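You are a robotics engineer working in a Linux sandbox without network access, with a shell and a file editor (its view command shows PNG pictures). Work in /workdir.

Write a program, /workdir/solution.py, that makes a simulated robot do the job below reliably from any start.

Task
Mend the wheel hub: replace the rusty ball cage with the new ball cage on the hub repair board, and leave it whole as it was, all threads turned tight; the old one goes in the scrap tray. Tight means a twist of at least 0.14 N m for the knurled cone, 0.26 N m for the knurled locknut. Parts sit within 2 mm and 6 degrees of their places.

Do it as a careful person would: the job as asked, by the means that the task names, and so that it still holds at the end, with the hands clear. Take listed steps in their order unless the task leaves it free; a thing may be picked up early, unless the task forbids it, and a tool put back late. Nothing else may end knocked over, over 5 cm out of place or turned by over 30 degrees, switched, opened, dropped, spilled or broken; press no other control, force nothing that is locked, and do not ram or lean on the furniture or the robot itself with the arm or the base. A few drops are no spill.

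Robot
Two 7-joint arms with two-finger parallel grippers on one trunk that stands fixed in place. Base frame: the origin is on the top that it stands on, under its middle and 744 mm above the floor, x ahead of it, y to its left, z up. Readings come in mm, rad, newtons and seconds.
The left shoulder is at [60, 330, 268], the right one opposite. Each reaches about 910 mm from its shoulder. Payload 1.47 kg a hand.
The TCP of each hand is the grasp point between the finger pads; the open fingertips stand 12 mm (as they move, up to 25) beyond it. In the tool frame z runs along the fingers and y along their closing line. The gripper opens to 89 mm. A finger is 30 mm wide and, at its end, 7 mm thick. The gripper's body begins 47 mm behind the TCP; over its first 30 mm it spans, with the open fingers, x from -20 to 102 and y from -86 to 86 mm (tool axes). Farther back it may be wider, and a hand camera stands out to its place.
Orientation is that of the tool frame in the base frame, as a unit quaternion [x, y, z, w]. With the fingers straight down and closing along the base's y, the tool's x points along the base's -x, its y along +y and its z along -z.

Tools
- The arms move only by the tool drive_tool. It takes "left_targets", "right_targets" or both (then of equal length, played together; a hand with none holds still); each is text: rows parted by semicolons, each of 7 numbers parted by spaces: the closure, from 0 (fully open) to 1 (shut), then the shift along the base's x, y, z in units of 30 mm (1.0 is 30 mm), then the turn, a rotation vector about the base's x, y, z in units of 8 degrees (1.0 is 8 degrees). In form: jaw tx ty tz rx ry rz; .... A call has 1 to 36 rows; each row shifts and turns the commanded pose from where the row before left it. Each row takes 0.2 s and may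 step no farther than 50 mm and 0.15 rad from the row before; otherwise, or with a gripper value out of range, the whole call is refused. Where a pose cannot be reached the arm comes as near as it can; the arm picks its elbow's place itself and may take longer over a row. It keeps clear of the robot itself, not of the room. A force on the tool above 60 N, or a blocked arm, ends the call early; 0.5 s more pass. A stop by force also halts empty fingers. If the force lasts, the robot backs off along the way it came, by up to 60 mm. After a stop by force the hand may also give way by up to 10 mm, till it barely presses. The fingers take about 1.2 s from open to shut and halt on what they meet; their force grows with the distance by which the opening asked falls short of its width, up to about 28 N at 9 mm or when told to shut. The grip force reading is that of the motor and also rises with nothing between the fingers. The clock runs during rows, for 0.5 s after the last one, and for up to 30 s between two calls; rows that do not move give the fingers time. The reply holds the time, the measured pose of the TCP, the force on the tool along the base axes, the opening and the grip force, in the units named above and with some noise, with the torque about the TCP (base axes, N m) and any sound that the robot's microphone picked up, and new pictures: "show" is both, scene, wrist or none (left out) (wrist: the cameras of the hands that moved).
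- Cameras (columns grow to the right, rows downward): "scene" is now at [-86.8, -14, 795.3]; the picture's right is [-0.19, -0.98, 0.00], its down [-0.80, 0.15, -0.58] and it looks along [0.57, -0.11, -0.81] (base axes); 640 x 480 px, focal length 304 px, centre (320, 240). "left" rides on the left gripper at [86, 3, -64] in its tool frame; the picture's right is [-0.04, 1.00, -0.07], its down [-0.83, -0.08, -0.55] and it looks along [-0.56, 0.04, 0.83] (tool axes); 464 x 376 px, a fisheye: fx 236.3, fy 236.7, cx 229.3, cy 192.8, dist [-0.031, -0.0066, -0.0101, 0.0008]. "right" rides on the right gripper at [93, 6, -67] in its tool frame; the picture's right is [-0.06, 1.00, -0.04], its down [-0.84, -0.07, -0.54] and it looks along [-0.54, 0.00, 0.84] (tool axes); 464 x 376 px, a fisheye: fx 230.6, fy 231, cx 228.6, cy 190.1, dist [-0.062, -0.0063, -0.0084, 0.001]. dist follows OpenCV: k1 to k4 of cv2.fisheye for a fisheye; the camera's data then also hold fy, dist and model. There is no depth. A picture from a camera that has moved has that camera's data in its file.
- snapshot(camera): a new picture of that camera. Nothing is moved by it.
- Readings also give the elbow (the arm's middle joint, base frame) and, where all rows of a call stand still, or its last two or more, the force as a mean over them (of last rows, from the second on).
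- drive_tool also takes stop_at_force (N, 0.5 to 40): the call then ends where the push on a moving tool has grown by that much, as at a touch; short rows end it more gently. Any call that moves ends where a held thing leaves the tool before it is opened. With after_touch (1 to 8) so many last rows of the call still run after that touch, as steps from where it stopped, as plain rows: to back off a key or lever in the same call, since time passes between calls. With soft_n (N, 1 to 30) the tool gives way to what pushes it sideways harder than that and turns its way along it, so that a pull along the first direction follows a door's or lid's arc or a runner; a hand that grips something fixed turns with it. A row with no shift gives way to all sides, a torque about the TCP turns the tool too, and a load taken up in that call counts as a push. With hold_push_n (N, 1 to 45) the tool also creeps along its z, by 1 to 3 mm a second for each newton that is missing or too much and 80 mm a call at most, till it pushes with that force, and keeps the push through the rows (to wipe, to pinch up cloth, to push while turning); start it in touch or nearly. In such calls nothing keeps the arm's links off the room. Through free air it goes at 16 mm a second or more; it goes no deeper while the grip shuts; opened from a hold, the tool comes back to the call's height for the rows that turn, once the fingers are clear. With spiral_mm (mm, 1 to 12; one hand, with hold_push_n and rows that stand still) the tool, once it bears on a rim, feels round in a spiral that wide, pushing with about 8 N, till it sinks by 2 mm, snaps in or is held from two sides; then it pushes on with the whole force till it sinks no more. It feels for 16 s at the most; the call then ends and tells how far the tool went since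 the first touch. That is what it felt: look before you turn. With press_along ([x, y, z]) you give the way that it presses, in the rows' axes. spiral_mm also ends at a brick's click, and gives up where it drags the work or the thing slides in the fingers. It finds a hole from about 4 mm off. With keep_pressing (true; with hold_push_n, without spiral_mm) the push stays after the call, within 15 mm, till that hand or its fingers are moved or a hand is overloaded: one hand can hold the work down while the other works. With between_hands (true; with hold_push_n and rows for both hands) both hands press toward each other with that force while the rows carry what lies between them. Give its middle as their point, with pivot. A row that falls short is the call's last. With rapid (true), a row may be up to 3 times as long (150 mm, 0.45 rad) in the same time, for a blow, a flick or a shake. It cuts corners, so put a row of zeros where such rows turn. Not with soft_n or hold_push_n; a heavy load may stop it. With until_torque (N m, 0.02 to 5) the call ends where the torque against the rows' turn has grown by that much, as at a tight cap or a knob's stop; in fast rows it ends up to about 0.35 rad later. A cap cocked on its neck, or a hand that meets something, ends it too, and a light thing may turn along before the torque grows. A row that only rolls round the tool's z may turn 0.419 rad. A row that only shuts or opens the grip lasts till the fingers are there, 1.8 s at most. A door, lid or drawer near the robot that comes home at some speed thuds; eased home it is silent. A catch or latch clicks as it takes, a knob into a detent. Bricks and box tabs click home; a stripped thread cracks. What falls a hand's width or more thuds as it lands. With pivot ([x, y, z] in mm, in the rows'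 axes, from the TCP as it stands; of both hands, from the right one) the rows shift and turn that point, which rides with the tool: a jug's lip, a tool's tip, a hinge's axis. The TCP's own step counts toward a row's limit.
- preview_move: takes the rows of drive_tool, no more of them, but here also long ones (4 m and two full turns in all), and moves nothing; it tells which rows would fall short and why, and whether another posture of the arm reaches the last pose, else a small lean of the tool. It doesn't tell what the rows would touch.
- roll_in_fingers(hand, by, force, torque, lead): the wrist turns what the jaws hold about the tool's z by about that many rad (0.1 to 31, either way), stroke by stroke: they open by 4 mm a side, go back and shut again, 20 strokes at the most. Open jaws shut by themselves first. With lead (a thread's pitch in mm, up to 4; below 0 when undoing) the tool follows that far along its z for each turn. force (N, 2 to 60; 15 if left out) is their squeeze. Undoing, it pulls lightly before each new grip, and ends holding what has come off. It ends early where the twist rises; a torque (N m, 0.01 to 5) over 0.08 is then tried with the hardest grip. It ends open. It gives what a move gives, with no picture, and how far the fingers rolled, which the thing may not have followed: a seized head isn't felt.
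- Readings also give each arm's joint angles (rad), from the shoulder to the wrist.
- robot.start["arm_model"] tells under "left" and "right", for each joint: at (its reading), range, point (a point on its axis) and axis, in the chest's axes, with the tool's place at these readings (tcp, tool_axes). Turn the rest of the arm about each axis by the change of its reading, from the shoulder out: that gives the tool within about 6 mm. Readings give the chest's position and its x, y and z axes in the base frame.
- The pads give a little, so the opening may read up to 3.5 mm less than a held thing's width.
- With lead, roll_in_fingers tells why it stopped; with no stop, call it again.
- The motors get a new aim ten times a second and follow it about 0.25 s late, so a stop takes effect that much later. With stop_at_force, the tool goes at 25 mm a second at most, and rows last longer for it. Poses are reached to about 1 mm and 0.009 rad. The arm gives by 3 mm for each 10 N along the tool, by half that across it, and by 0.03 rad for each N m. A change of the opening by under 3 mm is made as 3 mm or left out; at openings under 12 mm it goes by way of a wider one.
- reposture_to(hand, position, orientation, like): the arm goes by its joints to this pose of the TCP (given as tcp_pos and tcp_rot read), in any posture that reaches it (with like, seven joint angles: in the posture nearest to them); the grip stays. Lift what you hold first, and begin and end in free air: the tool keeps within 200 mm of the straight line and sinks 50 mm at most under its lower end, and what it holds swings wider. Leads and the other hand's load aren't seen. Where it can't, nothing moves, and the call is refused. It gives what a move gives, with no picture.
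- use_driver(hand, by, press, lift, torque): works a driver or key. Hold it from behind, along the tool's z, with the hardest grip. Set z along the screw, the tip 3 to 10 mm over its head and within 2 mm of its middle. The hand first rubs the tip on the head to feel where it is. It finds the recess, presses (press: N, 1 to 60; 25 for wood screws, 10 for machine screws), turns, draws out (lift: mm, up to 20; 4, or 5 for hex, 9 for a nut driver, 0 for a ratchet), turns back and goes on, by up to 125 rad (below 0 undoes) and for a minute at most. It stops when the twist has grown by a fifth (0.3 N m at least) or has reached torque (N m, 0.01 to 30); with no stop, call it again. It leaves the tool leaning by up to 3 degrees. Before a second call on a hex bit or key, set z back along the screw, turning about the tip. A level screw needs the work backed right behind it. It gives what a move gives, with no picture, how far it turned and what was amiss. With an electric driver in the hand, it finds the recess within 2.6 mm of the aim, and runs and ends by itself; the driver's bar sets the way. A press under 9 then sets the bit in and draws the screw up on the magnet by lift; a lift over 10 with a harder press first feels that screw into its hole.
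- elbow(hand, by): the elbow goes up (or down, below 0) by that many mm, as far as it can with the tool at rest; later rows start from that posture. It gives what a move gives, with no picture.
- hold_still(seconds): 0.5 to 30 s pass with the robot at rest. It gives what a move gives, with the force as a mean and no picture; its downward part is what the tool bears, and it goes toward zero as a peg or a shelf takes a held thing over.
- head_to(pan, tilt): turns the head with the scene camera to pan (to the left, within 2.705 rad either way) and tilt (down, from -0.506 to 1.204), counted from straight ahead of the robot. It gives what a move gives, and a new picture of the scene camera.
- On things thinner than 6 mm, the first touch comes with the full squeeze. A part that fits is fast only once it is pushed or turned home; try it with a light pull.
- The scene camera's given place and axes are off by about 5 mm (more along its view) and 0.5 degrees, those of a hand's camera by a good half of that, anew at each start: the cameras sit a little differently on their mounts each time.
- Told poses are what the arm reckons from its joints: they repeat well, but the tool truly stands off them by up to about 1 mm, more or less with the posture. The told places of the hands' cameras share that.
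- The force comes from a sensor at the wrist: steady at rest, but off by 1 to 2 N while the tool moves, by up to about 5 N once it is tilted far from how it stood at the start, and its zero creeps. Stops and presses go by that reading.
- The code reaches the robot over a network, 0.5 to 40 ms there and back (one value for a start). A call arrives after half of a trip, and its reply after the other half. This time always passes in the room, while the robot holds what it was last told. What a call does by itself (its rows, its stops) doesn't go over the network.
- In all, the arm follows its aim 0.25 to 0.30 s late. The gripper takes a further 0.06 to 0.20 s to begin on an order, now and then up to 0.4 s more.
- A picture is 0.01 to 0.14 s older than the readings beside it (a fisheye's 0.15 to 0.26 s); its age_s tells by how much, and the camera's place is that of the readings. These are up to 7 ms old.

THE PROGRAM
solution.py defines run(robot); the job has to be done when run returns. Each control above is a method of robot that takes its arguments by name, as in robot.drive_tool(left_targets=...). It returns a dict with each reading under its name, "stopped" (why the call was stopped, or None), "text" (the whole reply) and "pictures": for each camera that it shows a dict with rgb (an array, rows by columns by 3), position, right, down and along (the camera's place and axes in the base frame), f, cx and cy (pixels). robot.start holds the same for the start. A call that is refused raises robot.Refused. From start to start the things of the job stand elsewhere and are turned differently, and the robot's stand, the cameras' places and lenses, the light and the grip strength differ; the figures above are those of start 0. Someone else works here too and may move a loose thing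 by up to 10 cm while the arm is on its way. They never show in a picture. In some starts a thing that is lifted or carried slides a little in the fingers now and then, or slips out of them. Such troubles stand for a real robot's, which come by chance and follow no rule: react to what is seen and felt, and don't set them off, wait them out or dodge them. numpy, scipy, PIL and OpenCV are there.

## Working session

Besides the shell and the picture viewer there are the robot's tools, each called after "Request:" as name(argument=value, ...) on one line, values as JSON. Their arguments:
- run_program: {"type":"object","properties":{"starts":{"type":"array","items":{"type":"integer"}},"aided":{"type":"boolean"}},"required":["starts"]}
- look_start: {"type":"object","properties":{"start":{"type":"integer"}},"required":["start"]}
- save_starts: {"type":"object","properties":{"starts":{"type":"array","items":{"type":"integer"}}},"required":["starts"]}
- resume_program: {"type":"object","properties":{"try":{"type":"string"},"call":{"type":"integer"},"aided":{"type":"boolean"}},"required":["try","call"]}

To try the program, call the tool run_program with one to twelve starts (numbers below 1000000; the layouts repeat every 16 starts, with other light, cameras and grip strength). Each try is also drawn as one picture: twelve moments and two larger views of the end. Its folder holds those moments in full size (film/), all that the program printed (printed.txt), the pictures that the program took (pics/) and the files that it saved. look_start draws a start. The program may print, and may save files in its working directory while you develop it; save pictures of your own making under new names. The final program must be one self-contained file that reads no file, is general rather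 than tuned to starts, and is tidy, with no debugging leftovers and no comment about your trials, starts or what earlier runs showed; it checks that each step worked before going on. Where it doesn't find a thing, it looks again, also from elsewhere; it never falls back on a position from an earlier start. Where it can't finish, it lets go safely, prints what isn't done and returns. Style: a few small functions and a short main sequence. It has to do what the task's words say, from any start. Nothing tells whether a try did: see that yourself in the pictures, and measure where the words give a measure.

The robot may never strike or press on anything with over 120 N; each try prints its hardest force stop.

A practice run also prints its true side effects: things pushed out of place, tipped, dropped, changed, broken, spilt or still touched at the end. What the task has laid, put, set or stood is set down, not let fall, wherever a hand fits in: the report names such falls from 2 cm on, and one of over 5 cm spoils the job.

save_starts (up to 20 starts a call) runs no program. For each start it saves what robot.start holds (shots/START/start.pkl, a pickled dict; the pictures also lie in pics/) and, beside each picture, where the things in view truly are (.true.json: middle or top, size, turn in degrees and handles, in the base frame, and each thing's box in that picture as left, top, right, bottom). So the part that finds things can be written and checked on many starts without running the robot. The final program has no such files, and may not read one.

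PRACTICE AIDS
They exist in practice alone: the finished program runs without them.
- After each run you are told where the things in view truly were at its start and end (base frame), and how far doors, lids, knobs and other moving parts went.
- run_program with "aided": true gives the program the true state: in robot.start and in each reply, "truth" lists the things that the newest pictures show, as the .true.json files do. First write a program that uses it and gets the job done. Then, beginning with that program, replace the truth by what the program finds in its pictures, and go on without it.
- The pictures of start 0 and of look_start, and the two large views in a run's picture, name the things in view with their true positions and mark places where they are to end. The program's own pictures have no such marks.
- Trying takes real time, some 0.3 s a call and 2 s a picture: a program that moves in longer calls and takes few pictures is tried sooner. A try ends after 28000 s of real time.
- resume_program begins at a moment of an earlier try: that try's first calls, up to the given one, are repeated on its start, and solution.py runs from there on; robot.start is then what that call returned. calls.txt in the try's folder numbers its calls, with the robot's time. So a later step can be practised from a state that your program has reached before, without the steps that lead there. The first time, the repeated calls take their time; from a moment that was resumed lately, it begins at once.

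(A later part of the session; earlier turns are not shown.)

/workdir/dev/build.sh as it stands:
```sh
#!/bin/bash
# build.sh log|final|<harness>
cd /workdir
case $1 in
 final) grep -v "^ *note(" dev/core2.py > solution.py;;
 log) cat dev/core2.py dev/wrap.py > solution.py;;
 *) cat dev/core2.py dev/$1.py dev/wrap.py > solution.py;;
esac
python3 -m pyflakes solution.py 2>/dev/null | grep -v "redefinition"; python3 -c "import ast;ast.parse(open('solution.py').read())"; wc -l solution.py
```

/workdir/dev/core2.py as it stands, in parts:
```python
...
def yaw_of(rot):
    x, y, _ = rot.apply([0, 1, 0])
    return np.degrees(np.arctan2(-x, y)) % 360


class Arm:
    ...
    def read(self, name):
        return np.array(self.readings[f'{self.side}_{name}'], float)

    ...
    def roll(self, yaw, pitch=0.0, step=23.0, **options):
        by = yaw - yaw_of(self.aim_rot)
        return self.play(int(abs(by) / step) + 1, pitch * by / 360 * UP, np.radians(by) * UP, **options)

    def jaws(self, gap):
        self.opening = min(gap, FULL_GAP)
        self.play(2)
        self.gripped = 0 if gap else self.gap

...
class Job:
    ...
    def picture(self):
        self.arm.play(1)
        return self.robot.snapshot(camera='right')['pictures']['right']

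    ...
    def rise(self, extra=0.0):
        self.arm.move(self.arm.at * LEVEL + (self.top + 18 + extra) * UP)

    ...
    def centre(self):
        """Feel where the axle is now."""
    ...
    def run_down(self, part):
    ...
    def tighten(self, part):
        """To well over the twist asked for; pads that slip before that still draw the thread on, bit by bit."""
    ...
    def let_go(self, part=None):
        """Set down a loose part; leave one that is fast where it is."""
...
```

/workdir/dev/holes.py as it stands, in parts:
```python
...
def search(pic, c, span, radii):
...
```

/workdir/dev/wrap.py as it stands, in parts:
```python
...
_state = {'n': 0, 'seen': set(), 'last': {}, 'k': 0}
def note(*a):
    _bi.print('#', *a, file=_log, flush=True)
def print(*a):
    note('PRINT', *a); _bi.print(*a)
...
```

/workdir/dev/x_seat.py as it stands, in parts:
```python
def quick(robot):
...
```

Request:
run_program(starts=[200,201,202,203,204,205,206,207,208,209,210,211])

```text
start 200: the program ran to its end; ended at 1102 s after 720 calls; force stops 0; side effects: none; picture: runs/036_start200/film.png
truly, at the start (base frame, mm): ball cage middle [507.0, -309.0, 22.0], turned -5.0 degrees; hub shell middle [323.0, -254.0, 97.0], turned 1.0 degrees; ball cage middle [323.0, -254.0, 134.0], turned 1.0 degrees; axle spacer middle [323.0, -254.0, 152.0], turned 1.0 degrees; knurled cone middle [323.0, -254.0, 140.0], turned 1.0 degrees; knurled locknut middle [323.0, -254.0, 160.0], turned 1.0 degrees; overhaul scrap top [513.0, -226.0, 13.0], turned -178.0 degrees; wheel hub leaflet middle [408.0, 77.0, 129.0], turned -5.0 degrees; axle stand middle [323.0, -254.0, 90.0], turned 1.0 degrees; hub repair board middle [373.0, -253.0, 20.0],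 turned -5.0 degrees; scrap tray middle [513.0, -226.0, 24.0], turned -178.0 degrees
truly, at the end (base frame, mm): ball cage middle [325.0, -259.0, 61.0], turned -5.0 degrees; hub shell middle [325.0, -258.0, 97.0], turned 3.0 degrees; ball cage middle [325.0, -259.0, 134.0], turned 0.0 degrees; knurled cone middle [325.0, -259.0, 140.0], turned 68.0 degrees; knurled locknut middle [325.0, -259.0, 160.0], turned -130.0 degrees; rusty ball cage middle [515.0, -229.0, 17.0], turned 75.0 degrees; overhaul scrap top [515.0, -229.0, 13.0], turned -178.0 degrees; axle stand middle [325.0, -259.0, 90.0], turned 2.0 degrees; hub repair board middle [374.0, -257.0, 20.0], turned -5.0 degrees; wheel hub leaflet middle [408.0, 77.0, 129.0], turned -5.0 degrees; scrap tray middle [515.0, -229.0, 24.0], turned -178.0 degrees; bicycle bell middle [253.0, 428.0, 43.0], turned 43.0 degrees
The cone took a twist of 0.31 N m.
The locknut took a twist of 0.36 N m.
The hub is together again.

start 201: the program ran to its end; ended at 1163 s after 753 calls; force stops 0; side effects: none; picture: runs/036_start201/film.png
truly, at the start (base frame, mm): ball cage middle [539.0, -189.0, 22.0], turned 7.0 degrees; hub shell middle [342.0, -173.0, 93.0], turned 9.0 degrees; ball cage middle [342.0, -173.0, 128.0], turned 9.0 degrees; knurled cone middle [342.0, -173.0, 134.0], turned 9.0 degrees; knurled locknut middle [342.0, -173.0, 153.0], turned 9.0 degrees; overhaul scrap top [522.0, -84.0, 13.0], turned 121.0 degrees; wheel hub leaflet middle [316.0, 143.0, 121.0], turned 20.0 degrees; axle stand middle [342.0, -173.0, 86.0], turned 9.0 degrees; hub repair board middle [403.0, -162.0, 20.0], turned 7.0 degrees; scrap tray middle [522.0, -84.0, 23.0], turned 121.0 degrees
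truly, at the end (base frame, mm): ball cage middle [344.0, -177.0, 58.0], turned 7.0 degrees; hub shell middle [344.0, -177.0, 93.0], turned 11.0 degrees; knurled cone middle [344.0, -178.0, 134.0], turned 91.0 degrees; knurled locknut middle [344.0, -178.0, 153.0], turned -17.0 degrees; rusty ball cage middle [521.0, -88.0, 17.0], turned 77.0 degrees; overhaul scrap top [523.0, -86.0, 13.0], turned 122.0 degrees; wheel hub leaflet middle [316.0, 143.0, 121.0], turned 20.0 degrees; axle stand middle [344.0, -178.0, 86.0], turned 10.0 degrees; hub repair board middle [404.0, -165.0, 20.0], turned 7.0 degrees; scrap tray middle [523.0, -86.0, 23.0], turned 122.0 degrees
The cone took a twist of 0.29 N m.
The locknut took a twist of 0.31 N m.
The hub is together again.

start 202: the program ran to its end; ended at 1462 s after 1024 calls; force stops 0; side effects: none; picture: runs/036_start202/film.png
truly, at the start (base frame, mm): ball cage middle [565.0, -239.0, 15.0], turned -9.0 degrees; hub shell middle [332.0, -214.0, 80.0], turned -4.0 degrees; ball cage middle [332.0, -214.0, 112.0], turned -4.0 degrees; axle spacer middle [332.0, -214.0, 128.0], turned -4.0 degrees; knurled cone middle [332.0, -214.0, 117.0], turned -4.0 degrees; knurled locknut middle [332.0, -214.0, 136.0], turned 146.0 degrees; overhaul scrap top [555.0, -306.0, 6.0], turned -8.0 degrees; wheel hub leaflet middle [311.0, 60.0, 114.0], turned -3.0 degrees; axle stand middle [332.0, -214.0, 73.0], turned -4.0 degrees; hub repair board middle [427.0, -195.0, 13.0], turned 0.0 degrees; scrap tray middle [555.0, -306.0, 15.0], turned -8.0 degrees
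truly, at the end (base frame, mm): ball cage middle [334.0, -223.0, 47.0], turned -143.0 degrees; hub shell middle [334.0, -223.0, 80.0], turned -6.0 degrees; knurled cone middle [334.0, -223.0, 117.0], turned 131.0 degrees; knurled locknut middle [334.0, -223.0, 135.0], turned 137.0 degrees; rusty ball cage middle [562.0, -318.0, 9.0], turned 63.0 degrees; overhaul scrap top [563.0, -320.0, 6.0], turned -9.0 degrees; axle stand middle [334.0, -223.0, 73.0], turned 6.0 degrees; hub repair board middle [436.0, -205.0, 13.0], turned 1.0 degrees; wheel hub leaflet middle [311.0, 60.0, 114.0], turned -3.0 degrees; scrap tray middle [563.0, -320.0, 15.0], turned -9.0 degrees
Trouble: the fingers do not get hold of the cone.
The cone took a twist of 0.21 N m.
The locknut took a twist of 0.22 N m.
The hub is together again. Not confirmed: the pads slip on the locknut before 0.26 N m is felt.

start 203: the program ran to its end; ended at 966 s after 630 calls; force stops 0; side effects: none; picture: runs/036_start203/film.png
truly, at the start (base frame, mm): hub shell middle [362.0, -230.0, 95.0], turned -6.0 degrees; ball cage middle [568.0, -258.0, 26.0], turned -1.0 degrees; knurled cone middle [362.0, -230.0, 135.0], turned -6.0 degrees; knurled locknut middle [362.0, -230.0, 155.0], turned -128.0 degrees; rusty ball cage middle [362.0, -230.0, 130.0], turned -6.0 degrees; overhaul scrap top [553.0, -163.0, 16.0], turned -82.0 degrees; wheel hub leaflet middle [412.0, 118.0, 140.0], turned -1.0 degrees; axle stand middle [362.0, -230.0, 88.0], turned -6.0 degrees; hub repair board middle [422.0, -209.0, 24.0], turned -1.0 degrees; scrap tray middle [553.0, -163.0, 27.0], turned -82.0 degrees
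truly, at the end (base frame, mm): hub shell middle [363.0, -234.0, 95.0], turned -7.0 degrees; ball cage middle [363.0, -234.0, 129.0], turned 54.0 degrees; knurled cone middle [364.0, -234.0, 135.0], turned 5.0 degrees; knurled locknut middle [364.0, -234.0, 154.0], turned 173.0 degrees; rusty ball cage middle [553.0, -165.0, 20.0], turned -9.0 degrees; overhaul scrap top [554.0, -166.0, 16.0], turned -82.0 degrees; axle stand middle [364.0, -234.0, 88.0], turned -6.0 degrees; wheel hub leaflet middle [412.0, 118.0, 140.0], turned -1.0 degrees; hub repair board middle [423.0, -211.0, 24.0], turned -1.0 degrees; scrap tray middle [554.0, -166.0, 27.0], turned -82.0 degrees
The cone took a twist of 0.26 N m.
The locknut took a twist of 0.37 N m.
The hub is together again.

start 204: the program ran to its end; ended at 1019 s after 636 calls; force stops 0; side effects: none; picture: runs/036_start204/film.png
truly, at the start (base frame, mm): hub shell middle [290.0, -219.0, 85.0], turned -4.0 degrees; ball cage middle [531.0, -230.0, 20.0], turned 21.0 degrees; axle spacer middle [290.0, -219.0, 133.0], turned -4.0 degrees; knurled cone middle [290.0, -219.0, 123.0], turned 74.0 degrees; knurled locknut middle [290.0, -219.0, 140.0], turned -4.0 degrees; rusty ball cage middle [290.0, -219.0, 117.0], turned -4.0 degrees; overhaul scrap top [437.0, -114.0, 11.0], turned -13.0 degrees; wheel hub leaflet middle [369.0, 74.0, 132.0], turned 3.0 degrees; scrap tray middle [437.0, -114.0, 22.0], turned -13.0 degrees; hub repair board middle [385.0, -192.0, 19.0], turned 3.0 degrees; axle stand middle [290.0, -219.0, 78.0], turned -4.0 degrees
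truly, at the end (base frame, mm): hub shell middle [292.0, -224.0, 85.0], turned -3.0 degrees; ball cage middle [292.0, -224.0, 117.0], turned 68.0 degrees; knurled cone middle [291.0, -224.0, 122.0], turned 63.0 degrees; knurled locknut middle [291.0, -224.0, 140.0], turned -2.0 degrees; rusty ball cage middle [440.0, -127.0, 14.0], turned -4.0 degrees; overhaul scrap top [438.0, -115.0, 11.0], turned -13.0 degrees; wheel hub leaflet middle [369.0, 74.0, 132.0], turned 3.0 degrees; axle stand middle [291.0, -224.0, 78.0], turned -3.0 degrees; hub repair board middle [386.0, -195.0, 19.0], turned 3.0 degrees; scrap tray middle [438.0, -115.0, 22.0], turned -13.0 degrees
The cone took a twist of 0.28 N m.
The locknut took a twist of 0.38 N m.
The hub is together again.

start 205: the program ran to its end; ended at 1314 s after 1026 calls; force stops 0; side effects: none; picture: runs/036_start205/film.png
truly, at the start (base frame, mm): hub shell middle [360.0, -217.0, 91.0], turned -16.0 degrees; ball cage middle [560.0, -250.0, 24.0], turned 19.0 degrees; knurled cone middle [360.0, -217.0, 130.0], turned -16.0 degrees; knurled locknut middle [360.0, -217.0, 148.0], turned -16.0 degrees; rusty ball cage middle [360.0, -217.0, 125.0], turned -16.0 degrees; overhaul scrap top [531.0, -136.0, 14.0], turned -94.0 degrees; wheel hub leaflet middle [391.0, 151.0, 125.0], turned -9.0 degrees; scrap tray middle [531.0, -136.0, 24.0], turned -94.0 degrees; hub repair board middle [416.0, -203.0, 23.0], turned 0.0 degrees; axle stand middle [360.0, -217.0, 84.0], turned -16.0 degrees
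truly, at the end (base frame, mm): hub shell middle [364.0, -226.0, 91.0], turned -17.0 degrees; ball cage middle [364.0, -226.0, 125.0], turned 78.0 degrees; knurled cone middle [364.0, -227.0, 130.0], turned 48.0 degrees; knurled locknut middle [364.0, -227.0, 148.0], turned 23.0 degrees; rusty ball cage middle [535.0, -139.0, 18.0], turned -10.0 degrees; overhaul scrap top [535.0, -142.0, 14.0], turned -94.0 degrees; axle stand middle [364.0, -227.0, 84.0], turned -16.0 degrees; wheel hub leaflet middle [391.0, 151.0, 125.0], turned -9.0 degrees; hub repair board middle [420.0, -211.0, 23.0], turned 1.0 degrees; scrap tray middle [535.0, -142.0, 24.0], turned -94.0 degrees
The cone took a twist of 0.19 N m.
The locknut took a twist of 0.20 N m.
The hub is together again. Not confirmed: the pads slip on the locknut before 0.26 N m is felt.

start 206: the program ran to its end; ended at 1152 s after 854 calls; force stops 0; side effects: none; picture: runs/036_start206/film.png
truly, at the start (base frame, mm): hub shell middle [319.0, -221.0, 86.0], turned -17.0 degrees; ball cage middle [546.0, -244.0, 20.0], turned 167.0 degrees; knurled cone middle [319.0, -221.0, 124.0], turned 125.0 degrees; knurled locknut middle [319.0, -221.0, 142.0], turned -71.0 degrees; overhaul scrap top [554.0, -135.0, 11.0], turned 104.0 degrees; wheel hub leaflet middle [425.0, 81.0, 125.0], turned 9.0 degrees; scrap tray middle [554.0, -135.0, 22.0], turned 104.0 degrees; axle stand middle [319.0, -221.0, 79.0], turned -17.0 degrees; hub repair board middle [412.0, -202.0, 18.0], turned 0.0 degrees
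truly, at the end (base frame, mm): hub shell middle [319.0, -225.0, 86.0], turned -17.0 degrees; ball cage middle [319.0, -225.0, 118.0], turned -149.0 degrees; knurled cone middle [320.0, -225.0, 124.0], turned 57.0 degrees; knurled locknut middle [320.0, -225.0, 142.0], turned 4.0 degrees; rusty ball cage middle [555.0, -143.0, 15.0], turned -24.0 degrees; overhaul scrap top [555.0, -137.0, 11.0], turned 104.0 degrees; axle stand middle [320.0, -225.0, 79.0], turned -17.0 degrees; wheel hub leaflet middle [425.0, 81.0, 125.0], turned 9.0 degrees; hub repair board middle [413.0, -205.0, 18.0], turned 1.0 degrees; scrap tray middle [555.0, -137.0, 22.0], turned 104.0 degrees
The cone took a twist of 0.21 N m.
The locknut took a twist of 0.22 N m.
The hub is together again. Not confirmed: the pads slip on the locknut before 0.26 N m is felt.

start 207: the program ran to its end; ended at 1041 s after 678 calls; force stops 0; side effects: none; picture: runs/036_start207/film.png
truly, at the start (base frame, mm): hub shell middle [322.0, -221.0, 93.0], turned 9.0 degrees; ball cage middle [545.0, -290.0, 18.0], turned -67.0 degrees; axle spacer middle [322.0, -221.0, 147.0], turned 9.0 degrees; knurled cone middle [322.0, -221.0, 136.0], turned 9.0 degrees; knurled locknut middle [322.0, -221.0, 156.0], turned 9.0 degrees; rusty ball cage middle [322.0, -221.0, 130.0], turned 9.0 degrees; overhaul scrap top [540.0, -188.0, 7.0], turned -8.0 degrees; wheel hub leaflet middle [437.0, 84.0, 133.0], turned 5.0 degrees; scrap tray middle [540.0, -188.0, 17.0], turned -8.0 degrees; axle stand middle [322.0, -221.0, 85.0], turned 9.0 degrees; hub repair board middle [402.0, -230.0, 16.0], turned -5.0 degrees
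truly, at the end (base frame, mm): hub shell middle [324.0, -225.0, 93.0], turned 10.0 degrees; ball cage middle [324.0, -226.0, 130.0], turned -6.0 degrees; axle spacer middle [324.0, -226.0, 147.0], turned 86.0 degrees; knurled cone middle [324.0, -226.0, 136.0], turned -35.0 degrees; knurled locknut middle [324.0, -226.0, 156.0], turned 156.0 degrees; rusty ball cage middle [541.0, -190.0, 11.0], turned 12.0 degrees; overhaul scrap top [541.0, -191.0, 7.0], turned -8.0 degrees; axle stand middle [324.0, -226.0, 85.0], turned 10.0 degrees; hub repair board middle [403.0, -234.0, 16.0], turned -5.0 degrees; wheel hub leaflet middle [437.0, 84.0, 133.0], turned 5.0 degrees; scrap tray middle [541.0, -191.0, 17.0], turned -8.0 degrees
The cone took a twist of 0.26 N m.
The locknut took a twist of 0.32 N m.
The hub is together again.

start 208: the program ran to its end; ended at 1097 s after 744 calls; force stops 0; side effects: none; picture: runs/036_start208/film.png
truly, at the start (base frame, mm): ball cage middle [547.0, -259.0, 23.0], turned 1.0 degrees; hub shell middle [346.0, -234.0, 98.0], turned -12.0 degrees; ball cage middle [346.0, -234.0, 136.0], turned -12.0 degrees; axle spacer middle [346.0, -234.0, 153.0], turned -12.0 degrees; knurled cone middle [346.0, -234.0, 141.0], turned -12.0 degrees; knurled locknut middle [346.0, -234.0, 163.0], turned 59.0 degrees; overhaul scrap top [547.0, -112.0, 13.0], turned -173.0 degrees; wheel hub leaflet middle [321.0, 121.0, 129.0], turned -10.0 degrees; axle stand middle [346.0, -234.0, 90.0], turned -12.0 degrees; hub repair board middle [401.0, -216.0, 21.0], turned 1.0 degrees; scrap tray middle [547.0, -112.0, 22.0], turned -173.0 degrees
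truly, at the end (base frame, mm): ball cage middle [348.0, -237.0, 61.0], turned 6.0 degrees; hub shell middle [348.0, -237.0, 98.0], turned -11.0 degrees; knurled cone middle [348.0, -237.0, 141.0], turned 86.0 degrees; knurled locknut middle [348.0, -237.0, 162.0], turned -150.0 degrees; rusty ball cage middle [545.0, -116.0, 16.0], turned 57.0 degrees; overhaul scrap top [548.0, -114.0, 13.0], turned -173.0 degrees; axle stand middle [348.0, -237.0, 90.0], turned -12.0 degrees; wheel hub leaflet middle [321.0, 121.0, 129.0], turned -10.0 degrees; hub repair board middle [402.0, -219.0, 21.0], turned 2.0 degrees; scrap tray middle [548.0, -114.0, 22.0], turned -173.0 degrees
The cone took a twist of 0.26 N m.
The locknut took a twist of 0.29 N m.
The hub is together again.

start 209: the program ran to its end; ended at 1269 s after 943 calls; force stops 0; side effects: none; picture: runs/036_start209/film.png
truly, at the start (base frame, mm): ball cage middle [508.0, -258.0, 22.0], turned 173.0 degrees; hub shell middle [320.0, -238.0, 86.0], turned -13.0 degrees; ball cage middle [320.0, -238.0, 119.0], turned -13.0 degrees; axle spacer middle [320.0, -238.0, 134.0], turned -13.0 degrees; knurled cone middle [320.0, -238.0, 124.0], turned -13.0 degrees; knurled locknut middle [320.0, -238.0, 142.0], turned -13.0 degrees; overhaul scrap top [495.0, -128.0, 12.0], turned -177.0 degrees; wheel hub leaflet middle [319.0, 87.0, 126.0], turned 4.0 degrees; axle stand middle [320.0, -238.0, 80.0], turned -13.0 degrees; hub repair board middle [369.0, -217.0, 20.0], turned 1.0 degrees; scrap tray middle [495.0, -128.0, 22.0], turned -177.0 degrees
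truly, at the end (base frame, mm): ball cage middle [322.0, -243.0, 54.0], turned 170.0 degrees; hub shell middle [323.0, -243.0, 86.0], turned -12.0 degrees; knurled cone middle [322.0, -243.0, 124.0], turned 74.0 degrees; knurled locknut middle [322.0, -243.0, 142.0], turned 106.0 degrees; rusty ball cage middle [494.0, -131.0, 16.0], turned 56.0 degrees; overhaul scrap top [495.0, -131.0, 12.0], turned -177.0 degrees; axle stand middle [322.0, -243.0, 80.0], turned -13.0 degrees; wheel hub leaflet middle [319.0, 87.0, 126.0], turned 4.0 degrees; hub repair board middle [370.0, -220.0, 20.0], turned 1.0 degrees; scrap tray middle [495.0, -131.0, 22.0], turned -177.0 degrees
The cone took a twist of 0.22 N m.
The locknut took a twist of 0.23 N m.
The hub is together again. Not confirmed: the pads slip on the locknut before 0.26 N m is felt.

start 210: the program ran to its end; ended at 1184 s after 761 calls; force stops 0; side effects: none; picture: runs/036_start210/film.png
truly, at the start (base frame, mm): ball cage middle [539.0, -265.0, 26.0], turned -11.0 degrees; hub shell middle [350.0, -249.0, 90.0], turned 15.0 degrees; ball cage middle [350.0, -249.0, 122.0], turned 15.0 degrees; axle spacer middle [350.0, -249.0, 138.0], turned 15.0 degrees; knurled cone middle [350.0, -249.0, 127.0], turned -162.0 degrees; knurled locknut middle [350.0, -249.0, 145.0], turned 15.0 degrees; overhaul scrap top [562.0, -347.0, 16.0], turned 166.0 degrees; wheel hub leaflet middle [287.0, 103.0, 127.0], turned -15.0 degrees; scrap tray middle [562.0, -347.0, 25.0], turned 166.0 degrees; axle stand middle [350.0, -249.0, 83.0], turned 15.0 degrees; hub repair board middle [395.0, -218.0, 24.0], turned 0.0 degrees
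truly, at the end (base frame, mm): ball cage middle [353.0, -253.0, 57.0], turned -150.0 degrees; hub shell middle [354.0, -253.0, 90.0], turned 16.0 degrees; knurled cone middle [353.0, -253.0, 127.0], turned 31.0 degrees; knurled locknut middle [353.0, -253.0, 145.0], turned -155.0 degrees; rusty ball cage middle [560.0, -346.0, 19.0], turned 91.0 degrees; overhaul scrap top [563.0, -350.0, 16.0], turned 168.0 degrees; axle stand middle [353.0, -253.0, 83.0], turned 16.0 degrees; wheel hub leaflet middle [287.0, 103.0, 127.0], turned -15.0 degrees; hub repair board middle [396.0, -221.0, 24.0], turned 0.0 degrees; scrap tray middle [563.0, -350.0, 25.0], turned 168.0 degrees
The cone took a twist of 0.25 N m.
The locknut took a twist of 0.37 N m.
The hub is together again.

start 211: the program ran to its end; ended at 991 s after 637 calls; force stops 0; side effects: none; picture: runs/036_start211/film.png
truly, at the start (base frame, mm): hub shell middle [331.0, -211.0, 95.0], turned 15.0 degrees; ball cage middle [558.0, -239.0, 25.0], turned 0.0 degrees; knurled cone middle [331.0, -211.0, 135.0], turned 110.0 degrees; knurled locknut middle [331.0, -211.0, 154.0], turned 15.0 degrees; rusty ball cage middle [331.0, -211.0, 129.0], turned 15.0 degrees; overhaul scrap top [533.0, -123.0, 15.0], turned -159.0 degrees; wheel hub leaflet middle [354.0, 101.0, 137.0], turned 7.0 degrees; axle stand middle [331.0, -211.0, 87.0], turned 15.0 degrees; scrap tray middle [533.0, -123.0, 25.0], turned -159.0 degrees; hub repair board middle [416.0, -193.0, 23.0], turned 0.0 degrees
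truly, at the end (base frame, mm): hub shell middle [333.0, -216.0, 95.0], turned 13.0 degrees; ball cage middle [333.0, -216.0, 129.0], turned 52.0 degrees; knurled cone middle [333.0, -216.0, 135.0], turned -22.0 degrees; knurled locknut middle [333.0, -216.0, 154.0], turned 61.0 degrees; rusty ball cage middle [533.0, -132.0, 19.0], turned 11.0 degrees; overhaul scrap top [534.0, -125.0, 15.0], turned -159.0 degrees; wheel hub leaflet middle [354.0, 101.0, 137.0], turned 7.0 degrees; axle stand middle [333.0, -216.0, 87.0], turned 15.0 degrees; hub repair board middle [417.0, -196.0, 23.0], turned 0.0 degrees; scrap tray middle [534.0, -125.0, 25.0], turned -159.0 degrees
The cone took a twist of 0.35 N m.
The locknut took a twist of 0.39 N m.
The hub is together again.
```

```bash
cd /workdir && cat > /tmp/t.py <<'E'
import re,numpy as np
for r in ('033_start145','030_start102','031_start113','031_start117','031_start122','033_start153'):
    rows=[];free=[]
    for l in open(f'/workdir/runs/{r}/log.txt'):
        if l[0].isdigit() and 'twists>roll' in l: rows.append(float(re.search(r' T(\S+)',l).group(1)))
        if l[0].isdigit() and 'pinch>roll' in l: free.append(float(re.search(r' T(\S+)',l).group(1)))
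        if l.startswith('# TIGHT cone'): rows=[]
    print(r,len(rows),'max',sorted(rows)[-4:],'mean %.3f'%np.mean(rows),'free %.3f+-%.3f'%(np.mean(free),np.std(free)))
    if r in('033_start145','031_start122'): print(' '.join('%d'%round(100*x) for x in rows[:110]))
E
python3 /tmp/t.py
```

```text
033_start145 213 max [0.24, 0.24, 0.24, 0.25] mean 0.141 free 0.002+-0.007
14 15 13 11 10 12 13 9 15 17 19 25 22 18 15 11 8 6 0 11 14 17 14 18 10 13 9 16 17 19 24 18 18 13 10 6 7 9 14 18 17 16 15 11 11 10 15 21 20 19 17 12 13 10 6 7 12 14 15 17 17 10 9 12 13 17 24 21 18 17 13 11 8 10 11 15 16 14 17 14 10 12 12 18 20 22 21 16 14 13 10 7 7 13 16 19 17 15 -1 13 12 16 19 19 20 19 16 13 8 5
030_start102 192 max [0.23, 0.23, 0.23, 0.25] mean 0.146 free 0.000+-0.006
031_start113 220 max [0.22, 0.22, 0.23, 0.24] mean 0.136 free -0.003+-0.007
031_start117 234 max [0.22, 0.22, 0.23, 0.23] mean 0.128 free -0.003+-0.008
031_start122 148 max [0.25, 0.25, 0.25, 0.26] mean 0.162 free 0.010+-0.006
14 10 16 17 21 19 19 17 15 8 15 12 22 20 25 23 16 18 14 13 8 11 15 13 21 19 19 17 13 10 13 15 22 24 23 21 19 12 12 9 15 13 21 22 20 18 16 12 15 17 21 21 23 19 20 14 14 6 9 13 16 19 19 16 14 15 12 17 20 22 23 22 19 16 14 11 10 10 15 20 18 17 17 15 15 14 15 21 25 22 20 19 16 13 9 12 14 20 19 18 18 15 15 9 14 20 26 25 20 18
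033_start153 135 max [0.27, 0.28, 0.29, 0.29] mean 0.179 free 0.005+-0.010
```

```bash
cd /workdir && sed -n '1,/return job, arm, yaws, twist/p' dev/x_seat.py > dev/x_proof.py && cat >> dev/x_proof.py <<'E'

def run(robot):
    job, arm, yaws, twist = quick(robot)
    nut = job.nut
    def grip(yaw=285): job.grip(nut, nut.seat + nut.hold, yaw)
    def angle():
        job.picture(); T = {t['name']: t['yaw'] for t in _state['truth'] if 'yaw' in t}
        return int(T['knurled locknut'] - T['axle stand']) % 360
    job.run_down(nut); grip(180); arm.roll(260, step=3)
    job.run_down(nut); a0 = angle(); job.tighten(nut); job.centre()
    note('RES angles', a0, angle())
    for asked in (0.26, 0.31):
        for step in (1.5, 4, 10, 23):
            grip(); a, t0 = angle(), arm.read('torque')[2]
            hit = arm.roll(285 - 52, step=step, until_torque=asked - t0)
            note('RES', asked, 'step', step, 'HIT' if hit else 'no', 'hand', round(285 - yaw_of(arm.rot)), 't', t0, arm.read('torque')[2], 'nut', a, angle())
            arm.jaws(nut.width + 8)
        job.centre()
    arm.jaws(35); job.rise(); job.let_go()
E
dev/build.sh x_proof
```

```text
1008 solution.py
```

Request:
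run_program(starts=[202,205,206,209,117], aided=true)

```text
start 202: the program ran to its end; ended at 91 s after 48 calls; force stops 1, the hardest at 60 N; side effects: overhaul axle is still touched; overhaul locknut was turned back after it was tightened; picture: runs/037_start202/film.png
truly, at the start (base frame, mm): ball cage middle [565.0, -239.0, 15.0], turned -9.0 degrees; hub shell middle [332.0, -214.0, 80.0], turned -4.0 degrees; ball cage middle [332.0, -214.0, 112.0], turned -4.0 degrees; axle spacer middle [332.0, -214.0, 128.0], turned -4.0 degrees; knurled cone middle [332.0, -214.0, 117.0], turned -4.0 degrees; knurled locknut middle [332.0, -214.0, 136.0], turned 146.0 degrees; overhaul scrap top [555.0, -306.0, 6.0], turned -8.0 degrees; wheel hub leaflet middle [311.0, 60.0, 114.0], turned -3.0 degrees; axle stand middle [332.0, -214.0, 73.0], turned -4.0 degrees; hub repair board middle [427.0, -195.0, 13.0], turned 0.0 degrees; scrap tray middle [555.0, -306.0, 15.0], turned -8.0 degrees
truly, at the end (base frame, mm): ball cage middle [565.0, -240.0, 15.0], turned -9.0 degrees; hub shell middle [332.0, -216.0, 80.0], turned -4.0 degrees; ball cage middle [332.0, -216.0, 112.0], turned -4.0 degrees; axle spacer middle [333.0, -216.0, 128.0], turned -4.0 degrees; knurled cone middle [332.0, -216.0, 117.0], turned -4.0 degrees; knurled locknut middle [332.0, -216.0, 135.0], turned 92.0 degrees; overhaul scrap top [556.0, -307.0, 6.0], turned -8.0 degrees; axle stand middle [332.0, -216.0, 73.0], turned -4.0 degrees; hub repair board middle [428.0, -196.0, 13.0], turned 0.0 degrees; wheel hub leaflet middle [311.0, 60.0, 114.0], turned -3.0 degrees; scrap tray middle [556.0, -307.0, 15.0], turned -8.0 degrees
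on the tool passed its limit at 60 N (the readings are from after the stop); the commanded pose is now the measured one

start 205: the program ran to its end; ended at 69 s after 44 calls; force stops 0; side effects: overhaul axle is still touched; overhaul locknut was turned back after it was tightened; picture: runs/037_start205/film.png
truly, at the start (base frame, mm): hub shell middle [360.0, -217.0, 91.0], turned -16.0 degrees; ball cage middle [560.0, -250.0, 24.0], turned 19.0 degrees; knurled cone middle [360.0, -217.0, 130.0], turned -16.0 degrees; knurled locknut middle [360.0, -217.0, 148.0], turned -16.0 degrees; rusty ball cage middle [360.0, -217.0, 125.0], turned -16.0 degrees; overhaul scrap top [531.0, -136.0, 14.0], turned -94.0 degrees; wheel hub leaflet middle [391.0, 151.0, 125.0], turned -9.0 degrees; scrap tray middle [531.0, -136.0, 24.0], turned -94.0 degrees; hub repair board middle [416.0, -203.0, 23.0], turned 0.0 degrees; axle stand middle [360.0, -217.0, 84.0], turned -16.0 degrees
truly, at the end (base frame, mm): hub shell middle [361.0, -224.0, 91.0], turned -18.0 degrees; ball cage middle [561.0, -252.0, 24.0], turned 19.0 degrees; knurled cone middle [361.0, -224.0, 130.0], turned -18.0 degrees; knurled locknut middle [361.0, -224.0, 149.0], turned 72.0 degrees; rusty ball cage middle [361.0, -224.0, 125.0], turned -18.0 degrees; overhaul scrap top [532.0, -138.0, 14.0], turned -94.0 degrees; axle stand middle [361.0, -224.0, 84.0], turned -18.0 degrees; hub repair board middle [417.0, -206.0, 23.0], turned 0.0 degrees; scrap tray middle [532.0, -138.0, 24.0], turned -94.0 degrees; wheel hub leaflet middle [391.0, 151.0, 125.0], turned -9.0 degrees
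_path>.Trouble: stopped in row 1 (right hand): the held thing left the tool; the commanded pose is now the measured one

start 206: the program ran to its end; ended at 74 s after 44 calls; force stops 0; side effects: overhaul axle is still touched; overhaul locknut was turned back after it was tightened; picture: runs/037_start206/film.png
truly, at the start (base frame, mm): hub shell middle [319.0, -221.0, 86.0], turned -17.0 degrees; ball cage middle [546.0, -244.0, 20.0], turned 167.0 degrees; knurled cone middle [319.0, -221.0, 124.0], turned 125.0 degrees; knurled locknut middle [319.0, -221.0, 142.0], turned -71.0 degrees; overhaul scrap top [554.0, -135.0, 11.0], turned 104.0 degrees; wheel hub leaflet middle [425.0, 81.0, 125.0], turned 9.0 degrees; scrap tray middle [554.0, -135.0, 22.0], turned 104.0 degrees; axle stand middle [319.0, -221.0, 79.0], turned -17.0 degrees; hub repair board middle [412.0, -202.0, 18.0], turned 0.0 degrees
truly, at the end (base frame, mm): hub shell middle [320.0, -226.0, 86.0], turned -19.0 degrees; ball cage middle [546.0, -245.0, 20.0], turned 167.0 degrees; knurled cone middle [320.0, -226.0, 124.0], turned 102.0 degrees; knurled locknut middle [320.0, -226.0, 142.0], turned -155.0 degrees; rusty ball cage middle [320.0, -226.0, 119.0], turned -19.0 degrees; overhaul scrap top [554.0, -136.0, 11.0], turned 104.0 degrees; axle stand middle [320.0, -226.0, 79.0], turned -21.0 degrees; hub repair board middle [412.0, -203.0, 18.0], turned 0.0 degrees; scrap tray middle [554.0, -136.0, 22.0], turned 104.0 degrees; wheel hub leaflet middle [425.0, 81.0, 125.0], turned 9.0 degrees
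_path>.Trouble: stopped in row 1 (right hand): the held thing left the tool; the commanded pose is now the measured one

start 209: the program ran to its end; ended at 66 s after 43 calls; force stops 0; side effects: overhaul axle is still touched; overhaul locknut was turned back after it was tightened; picture: runs/037_start209/film.png
truly, at the start (base frame, mm): ball cage middle [508.0, -258.0, 22.0], turned 173.0 degrees; hub shell middle [320.0, -238.0, 86.0], turned -13.0 degrees; ball cage middle [320.0, -238.0, 119.0], turned -13.0 degrees; axle spacer middle [320.0, -238.0, 134.0], turned -13.0 degrees; knurled cone middle [320.0, -238.0, 124.0], turned -13.0 degrees; knurled locknut middle [320.0, -238.0, 142.0], turned -13.0 degrees; overhaul scrap top [495.0, -128.0, 12.0], turned -177.0 degrees; wheel hub leaflet middle [319.0, 87.0, 126.0], turned 4.0 degrees; axle stand middle [320.0, -238.0, 80.0], turned -13.0 degrees; hub repair board middle [369.0, -217.0, 20.0], turned 1.0 degrees; scrap tray middle [495.0, -128.0, 22.0], turned -177.0 degrees
truly, at the end (base frame, mm): ball cage middle [508.0, -259.0, 22.0], turned 173.0 degrees; hub shell middle [321.0, -241.0, 86.0], turned -15.0 degrees; ball cage middle [321.0, -241.0, 119.0], turned -15.0 degrees; axle spacer middle [322.0, -241.0, 134.0], turned -17.0 degrees; knurled cone middle [321.0, -241.0, 124.0], turned -15.0 degrees; knurled locknut middle [321.0, -241.0, 142.0], turned 69.0 degrees; overhaul scrap top [495.0, -129.0, 12.0], turned -177.0 degrees; axle stand middle [321.0, -241.0, 80.0], turned -15.0 degrees; hub repair board middle [369.0, -218.0, 20.0], turned 1.0 degrees; scrap tray middle [495.0, -129.0, 22.0], turned -177.0 degrees; wheel hub leaflet middle [319.0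, 87.0, 126.0], turned 4.0 degrees
_path>.Trouble: stopped in row 1 (right hand): the held thing left the tool; the commanded pose is now the measured one

start 117: the program ran to its end; ended at 76 s after 44 calls; force stops 0; side effects: overhaul axle is still touched; overhaul locknut was turned back after it was tightened; picture: runs/037_start117/film.png
truly, at the start (base frame, mm): ball cage middle [520.0, -218.0, 22.0], turned 6.0 degrees; hub shell middle [335.0, -230.0, 91.0], turned 4.0 degrees; ball cage middle [335.0, -230.0, 125.0], turned 4.0 degrees; axle spacer middle [335.0, -230.0, 142.0], turned 4.0 degrees; knurled cone middle [335.0, -230.0, 131.0], turned 4.0 degrees; knurled locknut middle [335.0, -230.0, 150.0], turned -151.0 degrees; overhaul scrap top [451.0, -136.0, 13.0], turned -142.0 degrees; wheel hub leaflet middle [361.0, 131.0, 137.0], turned -2.0 degrees; scrap tray middle [451.0, -136.0, 22.0], turned -142.0 degrees; hub repair board middle [385.0, -195.0, 20.0], turned 8.0 degrees; axle stand middle [335.0, -230.0, 84.0], turned 4.0 degrees
truly, at the end (base frame, mm): ball cage middle [520.0, -218.0, 22.0], turned 6.0 degrees; hub shell middle [335.0, -237.0, 91.0], turned 1.0 degrees; ball cage middle [335.0, -237.0, 125.0], turned 1.0 degrees; knurled cone middle [335.0, -237.0, 131.0], turned 1.0 degrees; knurled locknut middle [335.0, -237.0, 150.0], turned 92.0 degrees; overhaul scrap top [452.0, -136.0, 13.0], turned -142.0 degrees; axle stand middle [335.0, -237.0, 84.0], turned 1.0 degrees; hub repair board middle [386.0, -195.0, 20.0], turned 8.0 degrees; scrap tray middle [452.0, -136.0, 22.0], turned -142.0 degrees; wheel hub leaflet middle [361.0, 131.0, 137.0], turned -2.0 degrees
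_path>.Trouble: stopped in row 1 (right hand): the held thing left the tool; the commanded pose is now the measured one
```

```bash
cd /workdir; for f in runs/037*/log.txt; do echo $f; grep -hE "RES|TIGHT" $f | cut -c3-100; done
```

```text
runs/037_start117/log.txt
runs/037_start202/log.txt
runs/037_start205/log.txt
runs/037_start206/log.txt
runs/037_start209/log.txt
```

```bash
cd /workdir && sed -i 's/arm.roll(260, step=3)$/arm.roll(260, step=3); arm.jaws(nut.width + 8); job.centre()/' dev/x_proof.py && grep -n "roll(260" dev/x_proof.py && dev/build.sh x_proof
```

```text
27:    job.run_down(nut); grip(180); arm.roll(260, step=3); arm.jaws(nut.width + 8); job.centre()
1008 solution.py
```

Request:
run_program(starts=[202,205,206,209,117], aided=true)

```text
start 202: the program ran to its end; ended at 464 s after 411 calls; force stops 0; side effects: none; picture: runs/038_start202/film.png
truly, at the start (base frame, mm): ball cage middle [565.0, -239.0, 15.0], turned -9.0 degrees; hub shell middle [332.0, -214.0, 80.0], turned -4.0 degrees; ball cage middle [332.0, -214.0, 112.0], turned -4.0 degrees; axle spacer middle [332.0, -214.0, 128.0], turned -4.0 degrees; knurled cone middle [332.0, -214.0, 117.0], turned -4.0 degrees; knurled locknut middle [332.0, -214.0, 136.0], turned 146.0 degrees; overhaul scrap top [555.0, -306.0, 6.0], turned -8.0 degrees; wheel hub leaflet middle [311.0, 60.0, 114.0], turned -3.0 degrees; axle stand middle [332.0, -214.0, 73.0], turned -4.0 degrees; hub repair board middle [427.0, -195.0, 13.0], turned 0.0 degrees; scrap tray middle [555.0, -306.0, 15.0], turned -8.0 degrees
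truly, at the end (base frame, mm): ball cage middle [566.0, -240.0, 15.0], turned -9.0 degrees; hub shell middle [333.0, -217.0, 80.0], turned -5.0 degrees; knurled cone middle [333.0, -217.0, 117.0], turned -5.0 degrees; knurled locknut middle [333.0, -217.0, 135.0], turned -13.0 degrees; overhaul scrap top [556.0, -308.0, 6.0], turned -8.0 degrees; axle stand middle [333.0, -217.0, 73.0], turned -4.0 degrees; scrap tray middle [556.0, -308.0, 15.0], turned -8.0 degrees; wheel hub leaflet middle [311.0, 60.0, 114.0], turned -3.0 degrees; hub repair board middle [428.0, -197.0, 13.0], turned 0.0 degrees
The locknut took a twist of 0.23 N m.

start 205: the program ran to its end; ended at 494 s after 456 calls; force stops 0; side effects: none; picture: runs/038_start205/film.png
truly, at the start (base frame, mm): hub shell middle [360.0, -217.0, 91.0], turned -16.0 degrees; ball cage middle [560.0, -250.0, 24.0], turned 19.0 degrees; knurled cone middle [360.0, -217.0, 130.0], turned -16.0 degrees; knurled locknut middle [360.0, -217.0, 148.0], turned -16.0 degrees; rusty ball cage middle [360.0, -217.0, 125.0], turned -16.0 degrees; overhaul scrap top [531.0, -136.0, 14.0], turned -94.0 degrees; wheel hub leaflet middle [391.0, 151.0, 125.0], turned -9.0 degrees; scrap tray middle [531.0, -136.0, 24.0], turned -94.0 degrees; hub repair board middle [416.0, -203.0, 23.0], turned 0.0 degrees; axle stand middle [360.0, -217.0, 84.0], turned -16.0 degrees
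truly, at the end (base frame, mm): hub shell middle [362.0, -222.0, 91.0], turned -17.0 degrees; ball cage middle [562.0, -253.0, 24.0], turned 19.0 degrees; knurled cone middle [362.0, -222.0, 130.0], turned -17.0 degrees; knurled locknut middle [362.0, -222.0, 148.0], turned -29.0 degrees; rusty ball cage middle [362.0, -222.0, 125.0], turned -17.0 degrees; overhaul scrap top [533.0, -139.0, 14.0], turned -94.0 degrees; axle stand middle [362.0, -222.0, 84.0], turned -16.0 degrees; wheel hub leaflet middle [391.0, 151.0, 125.0], turned -9.0 degrees; hub repair board middle [417.0, -207.0, 23.0], turned 0.0 degrees; scrap tray middle [533.0, -139.0, 24.0], turned -94.0 degrees
The locknut took a twist of 0.22 N m.

start 206: the program ran to its end; ended at 519 s after 474 calls; force stops 0; side effects: none; picture: runs/038_start206/film.png
truly, at the start (base frame, mm): hub shell middle [319.0, -221.0, 86.0], turned -17.0 degrees; ball cage middle [546.0, -244.0, 20.0], turned 167.0 degrees; knurled cone middle [319.0, -221.0, 124.0], turned 125.0 degrees; knurled locknut middle [319.0, -221.0, 142.0], turned -71.0 degrees; overhaul scrap top [554.0, -135.0, 11.0], turned 104.0 degrees; wheel hub leaflet middle [425.0, 81.0, 125.0], turned 9.0 degrees; scrap tray middle [554.0, -135.0, 22.0], turned 104.0 degrees; axle stand middle [319.0, -221.0, 79.0], turned -17.0 degrees; hub repair board middle [412.0, -202.0, 18.0], turned 0.0 degrees
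truly, at the end (base frame, mm): hub shell middle [319.0, -223.0, 86.0], turned -26.0 degrees; ball cage middle [547.0, -246.0, 20.0], turned 167.0 degrees; knurled cone middle [319.0, -223.0, 124.0], turned -23.0 degrees; knurled locknut middle [319.0, -223.0, 142.0], turned -30.0 degrees; overhaul scrap top [555.0, -137.0, 11.0], turned 104.0 degrees; axle stand middle [319.0, -223.0, 79.0], turned -17.0 degrees; wheel hub leaflet middle [425.0, 81.0, 125.0], turned 9.0 degrees; hub repair board middle [413.0, -204.0, 18.0], turned 0.0 degrees; scrap tray middle [555.0, -137.0, 22.0], turned 104.0 degrees
The locknut took a twist of 0.21 N m.

start 209: the program ran to its end; ended at 486 s after 467 calls; force stops 0; side effects: none; picture: runs/038_start209/film.png
truly, at the start (base frame, mm): ball cage middle [508.0, -258.0, 22.0], turned 173.0 degrees; hub shell middle [320.0, -238.0, 86.0], turned -13.0 degrees; ball cage middle [320.0, -238.0, 119.0], turned -13.0 degrees; axle spacer middle [320.0, -238.0, 134.0], turned -13.0 degrees; knurled cone middle [320.0, -238.0, 124.0], turned -13.0 degrees; knurled locknut middle [320.0, -238.0, 142.0], turned -13.0 degrees; overhaul scrap top [495.0, -128.0, 12.0], turned -177.0 degrees; wheel hub leaflet middle [319.0, 87.0, 126.0], turned 4.0 degrees; axle stand middle [320.0, -238.0, 80.0], turned -13.0 degrees; hub repair board middle [369.0, -217.0, 20.0], turned 1.0 degrees; scrap tray middle [495.0, -128.0, 22.0], turned -177.0 degrees
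truly, at the end (base frame, mm): ball cage middle [508.0, -260.0, 22.0], turned 173.0 degrees; hub shell middle [321.0, -241.0, 86.0], turned -14.0 degrees; knurled cone middle [321.0, -241.0, 124.0], turned -14.0 degrees; knurled locknut middle [321.0, -241.0, 142.0], turned -43.0 degrees; overhaul scrap top [495.0, -130.0, 12.0], turned -177.0 degrees; axle stand middle [321.0, -241.0, 80.0], turned -14.0 degrees; wheel hub leaflet middle [319.0, 87.0, 126.0], turned 4.0 degrees; hub repair board middle [370.0, -219.0, 20.0], turned 1.0 degrees; scrap tray middle [495.0, -130.0, 22.0], turned -177.0 degrees
The locknut took a twist of 0.22 N m.

start 117: the program ran to its end; ended at 504 s after 470 calls; force stops 0; side effects: none; picture: runs/038_start117/film.png
truly, at the start (base frame, mm): ball cage middle [520.0, -218.0, 22.0], turned 6.0 degrees; hub shell middle [335.0, -230.0, 91.0], turned 4.0 degrees; ball cage middle [335.0, -230.0, 125.0], turned 4.0 degrees; axle spacer middle [335.0, -230.0, 142.0], turned 4.0 degrees; knurled cone middle [335.0, -230.0, 131.0], turned 4.0 degrees; knurled locknut middle [335.0, -230.0, 150.0], turned -151.0 degrees; overhaul scrap top [451.0, -136.0, 13.0], turned -142.0 degrees; wheel hub leaflet middle [361.0, 131.0, 137.0], turned -2.0 degrees; scrap tray middle [451.0, -136.0, 22.0], turned -142.0 degrees; hub repair board middle [385.0, -195.0, 20.0], turned 8.0 degrees; axle stand middle [335.0, -230.0, 84.0], turned 4.0 degrees
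truly, at the end (base frame, mm): ball cage middle [520.0, -219.0, 22.0], turned 6.0 degrees; hub shell middle [335.0, -233.0, 91.0], turned 2.0 degrees; ball cage middle [335.0, -233.0, 125.0], turned 2.0 degrees; knurled cone middle [335.0, -233.0, 131.0], turned 2.0 degrees; knurled locknut middle [335.0, -233.0, 149.0], turned -4.0 degrees; overhaul scrap top [451.0, -137.0, 13.0], turned -142.0 degrees; wheel hub leaflet middle [361.0, 131.0, 137.0], turned -2.0 degrees; axle stand middle [335.0, -233.0, 84.0], turned 2.0 degrees; hub repair board middle [385.0, -196.0, 20.0], turned 8.0 degrees; scrap tray middle [451.0, -137.0, 22.0], turned -142.0 degrees
The locknut took a twist of 0.21 N m.
```

```bash
cd /workdir; for f in runs/038*/log.txt; do echo $f; grep -hE "RES|TIGHT" $f | cut -c3-100; done
```

```text
runs/038_start117/log.txt
TIGHT locknut 0.21 240 32.2
RES angles 7 356
RES 0.26 step 1.5 HIT hand 9 t 0.03 -0.06 nut 356 356
RES 0.26 step 4 no hand 52 t 0.0 0.14 nut 356 355
RES 0.26 step 10 no hand 52 t 0.0 0.19 nut 355 355
RES 0.26 step 23 no hand 52 t -0.03 0.12 nut 355 355
RES 0.31 step 1.5 no hand 51 t -0.03 0.17 nut 355 354
RES 0.31 step 4 no hand 52 t -0.02 0.17 nut 355 354
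RES 0.31 step 10 no hand 52 t -0.01 0.14 nut 354 354
RES 0.31 step 23 no hand 52 t -0.01 0.11 nut 354 354
runs/038_start202/log.txt
TIGHT locknut 0.23 193 28.1
RES angles 16 354
RES 0.26 step 1.5 HIT hand 19 t 0.01 -0.09 nut 354 353
RES 0.26 step 4 HIT hand 17 t 0.01 -0.11 nut 353 353
RES 0.26 step 10 no hand 52 t 0.01 0.11 nut 353 353
RES 0.26 step 23 no hand 52 t -0.04 0.13 nut 353 353
RES 0.31 step 1.5 no hand 52 t 0.0 0.15 nut 353 352
RES 0.31 step 4 no hand 52 t -0.02 0.08 nut 352 352
RES 0.31 step 10 no hand 52 t 0.01 0.11 nut 352 351
RES 0.31 step 23 no hand 52 t 0.01 0.06 nut 351 351
runs/038_start205/log.txt
TIGHT locknut 0.22 226 30.1
RES angles 16 348
RES 0.26 step 1.5 no hand 52 t 0.01 0.07 nut 348 348
RES 0.26 step 4 HIT hand 35 t 0.05 -0.07 nut 348 347
RES 0.26 step 10 no hand 52 t 0.01 0.02 nut 347 347
RES 0.26 step 23 no hand 52 t -0.01 -0.03 nut 347 347
RES 0.31 step 1.5 no hand 52 t -0.01 0.03 nut 347 347
RES 0.31 step 4 no hand 52 t -0.01 -0.03 nut 347 347
RES 0.31 step 10 no hand 52 t 0.03 -0.04 nut 347 347
RES 0.31 step 23 no hand 52 t 0.01 -0.03 nut 347 347
runs/038_start206/log.txt
TIGHT locknut 0.21 244 32.0
RES angles 42 350
RES 0.26 step 1.5 no hand 52 t -0.03 0.08 nut 350 349
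RES 0.26 step 4 no hand 52 t 0.01 0.04 nut 349 348
RES 0.26 step 10 no hand 52 t -0.01 0.06 nut 348 348
RES 0.26 step 23 no hand 52 t 0.0 -0.02 nut 348 348
RES 0.31 step 1.5 no hand 52 t -0.02 0.02 nut 348 348
RES 0.31 step 4 no hand 52 t 0.01 0.08 nut 348 348
RES 0.31 step 10 no hand 52 t 0.0 0.06 nut 348 347
RES 0.31 step 23 no hand 52 t -0.02 0.02 nut 347 347
runs/038_start209/log.txt
TIGHT locknut 0.22 237 30.4
RES angles 13 334
RES 0.26 step 1.5 no hand 52 t -0.03 0.13 nut 334 333
RES 0.26 step 4 no hand 52 t 0.0 0.13 nut 333 332
RES 0.26 step 10 no hand 52 t 0.0 0.18 nut 332 332
RES 0.26 step 23 HIT hand 49 t 0.02 -0.08 nut 332 332
RES 0.31 step 1.5 no hand 51 t 0.01 0.21 nut 332 332
RES 0.31 step 4 no hand 52 t 0.02 0.19 nut 331 331
RES 0.31 step 10 no hand 52 t 0.01 0.24 nut 331 331
RES 0.31 step 23 no hand 52 t 0.06 0.24 nut 331 331
```

```bash
cd /workdir && cat > dev/tight3.py <<'E'
import sys,re
import numpy as np
def rows_of(r,part='locknut'):
    rows=[];last={}
    for l in open(f'/workdir/runs/{r}/log.txt'):
        m=re.match(r' +TRUE (?:knurled|axle) (\w+).*yaw (\S+)',l)
        if m:
            last[m.group(1)]=float(m.group(2))
            if rows and open_: rows[-1][1]=dict(last)
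        if l[0].isdigit():
            open_='twists>roll' in l
            if open_: rows.append([float(re.search(r' T(\S+)',l).group(1)),dict(last)])
        if l.startswith('# TIGHT'):
            if l.split()[2]==part: return np.array([[t,(d.get(part,np.nan)-d.get('stand',np.nan)+180)%360-180] for t,d in rows])
            rows=[]
if __name__=='__main__':
  for r in sys.argv[1:]:
    R=rows_of(r); out=[];i=0
    while i<len(R):
        j=i
        while j+1<len(R) and R[j+1,1]>=R[i,1]: j+=1
        out.append('%d:%d'%(R[i,1],round(100*R[i,0])) if j==i else '%d:%d/%dx%d'%(R[i,1],round(100*R[i:j+1,0].mean()),round(100*R[i:j+1,0].max()),j-i+1)); i=j+1
    print(r,*out)
E
python3 dev/tight3.py 038_start117 038_start202 038_start205 038_start206 038_start209
```

```text
038_start117 7:9/15x7 6:21 5:14/18x8 4:21 3:23 2:15/21x20 1:13/24x26 0:14/23x40 -1:14/24x26 -2:12/22x33 -3:14/21x57 -4:13/21x18
038_start202 14:13 12:16 9:18 8:12/15x7 7:19 6:21 5:15/20x5 4:15/19x4 2:14/21x14 1:14/22x19 0:15/23x19 -1:15/22x17 -2:15/25x17 -3:14/22x24 -4:15/24x20 -5:14/22x26 -6:16/22x14
038_start205 13:6 11:10 10:11 7:11 5:13 4:13 3:15 1:17 -1:21 -2:19 -4:22 -5:14/23x18 -6:13/21x18 -7:13/22x28 -8:14/22x27 -9:13/22x34 -10:13/23x33 -11:14/23x35 -12:13/21x20
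038_start206 39:6 37:5 35:5 32:9 30:7 28:10 26:6 24:7 21:10 20:8 18:14 16:16 14:17 12:16 11:16 10:10/18x6 9:16/19x2 8:12 6:14 5:12/20x9 4:13/16x8 3:16/18x4 2:13/19x19 1:12/18x15 0:14/20x11 -1:14/20x9 -2:13/18x16 -3:14/20x13 -4:14/22x16 -5:16/22x12 -6:13/18x17 -7:14/23x18 -8:14/21x18 -9:13/20x18 -10:14/18x14
038_start209 11:7 9:9 6:8 4:9 2:11 0:15 -1:13 -3:16 -5:17 -6:13 -7:21 -8:13/20x6 -9:12/19x10 -10:17/19x5 -11:13/19x11 -12:15/19x7 -13:12/17x12 -14:14/19x8 -15:11/16x14 -16:13/20x11 -17:13/18x10 -18:13/20x13 -19:13/21x15 -20:15/19x11 -21:12/18x17 -22:11/19x17 -23:13/21x18 -24:13/21x17 -25:14/20x17 -26:17/22x5
```

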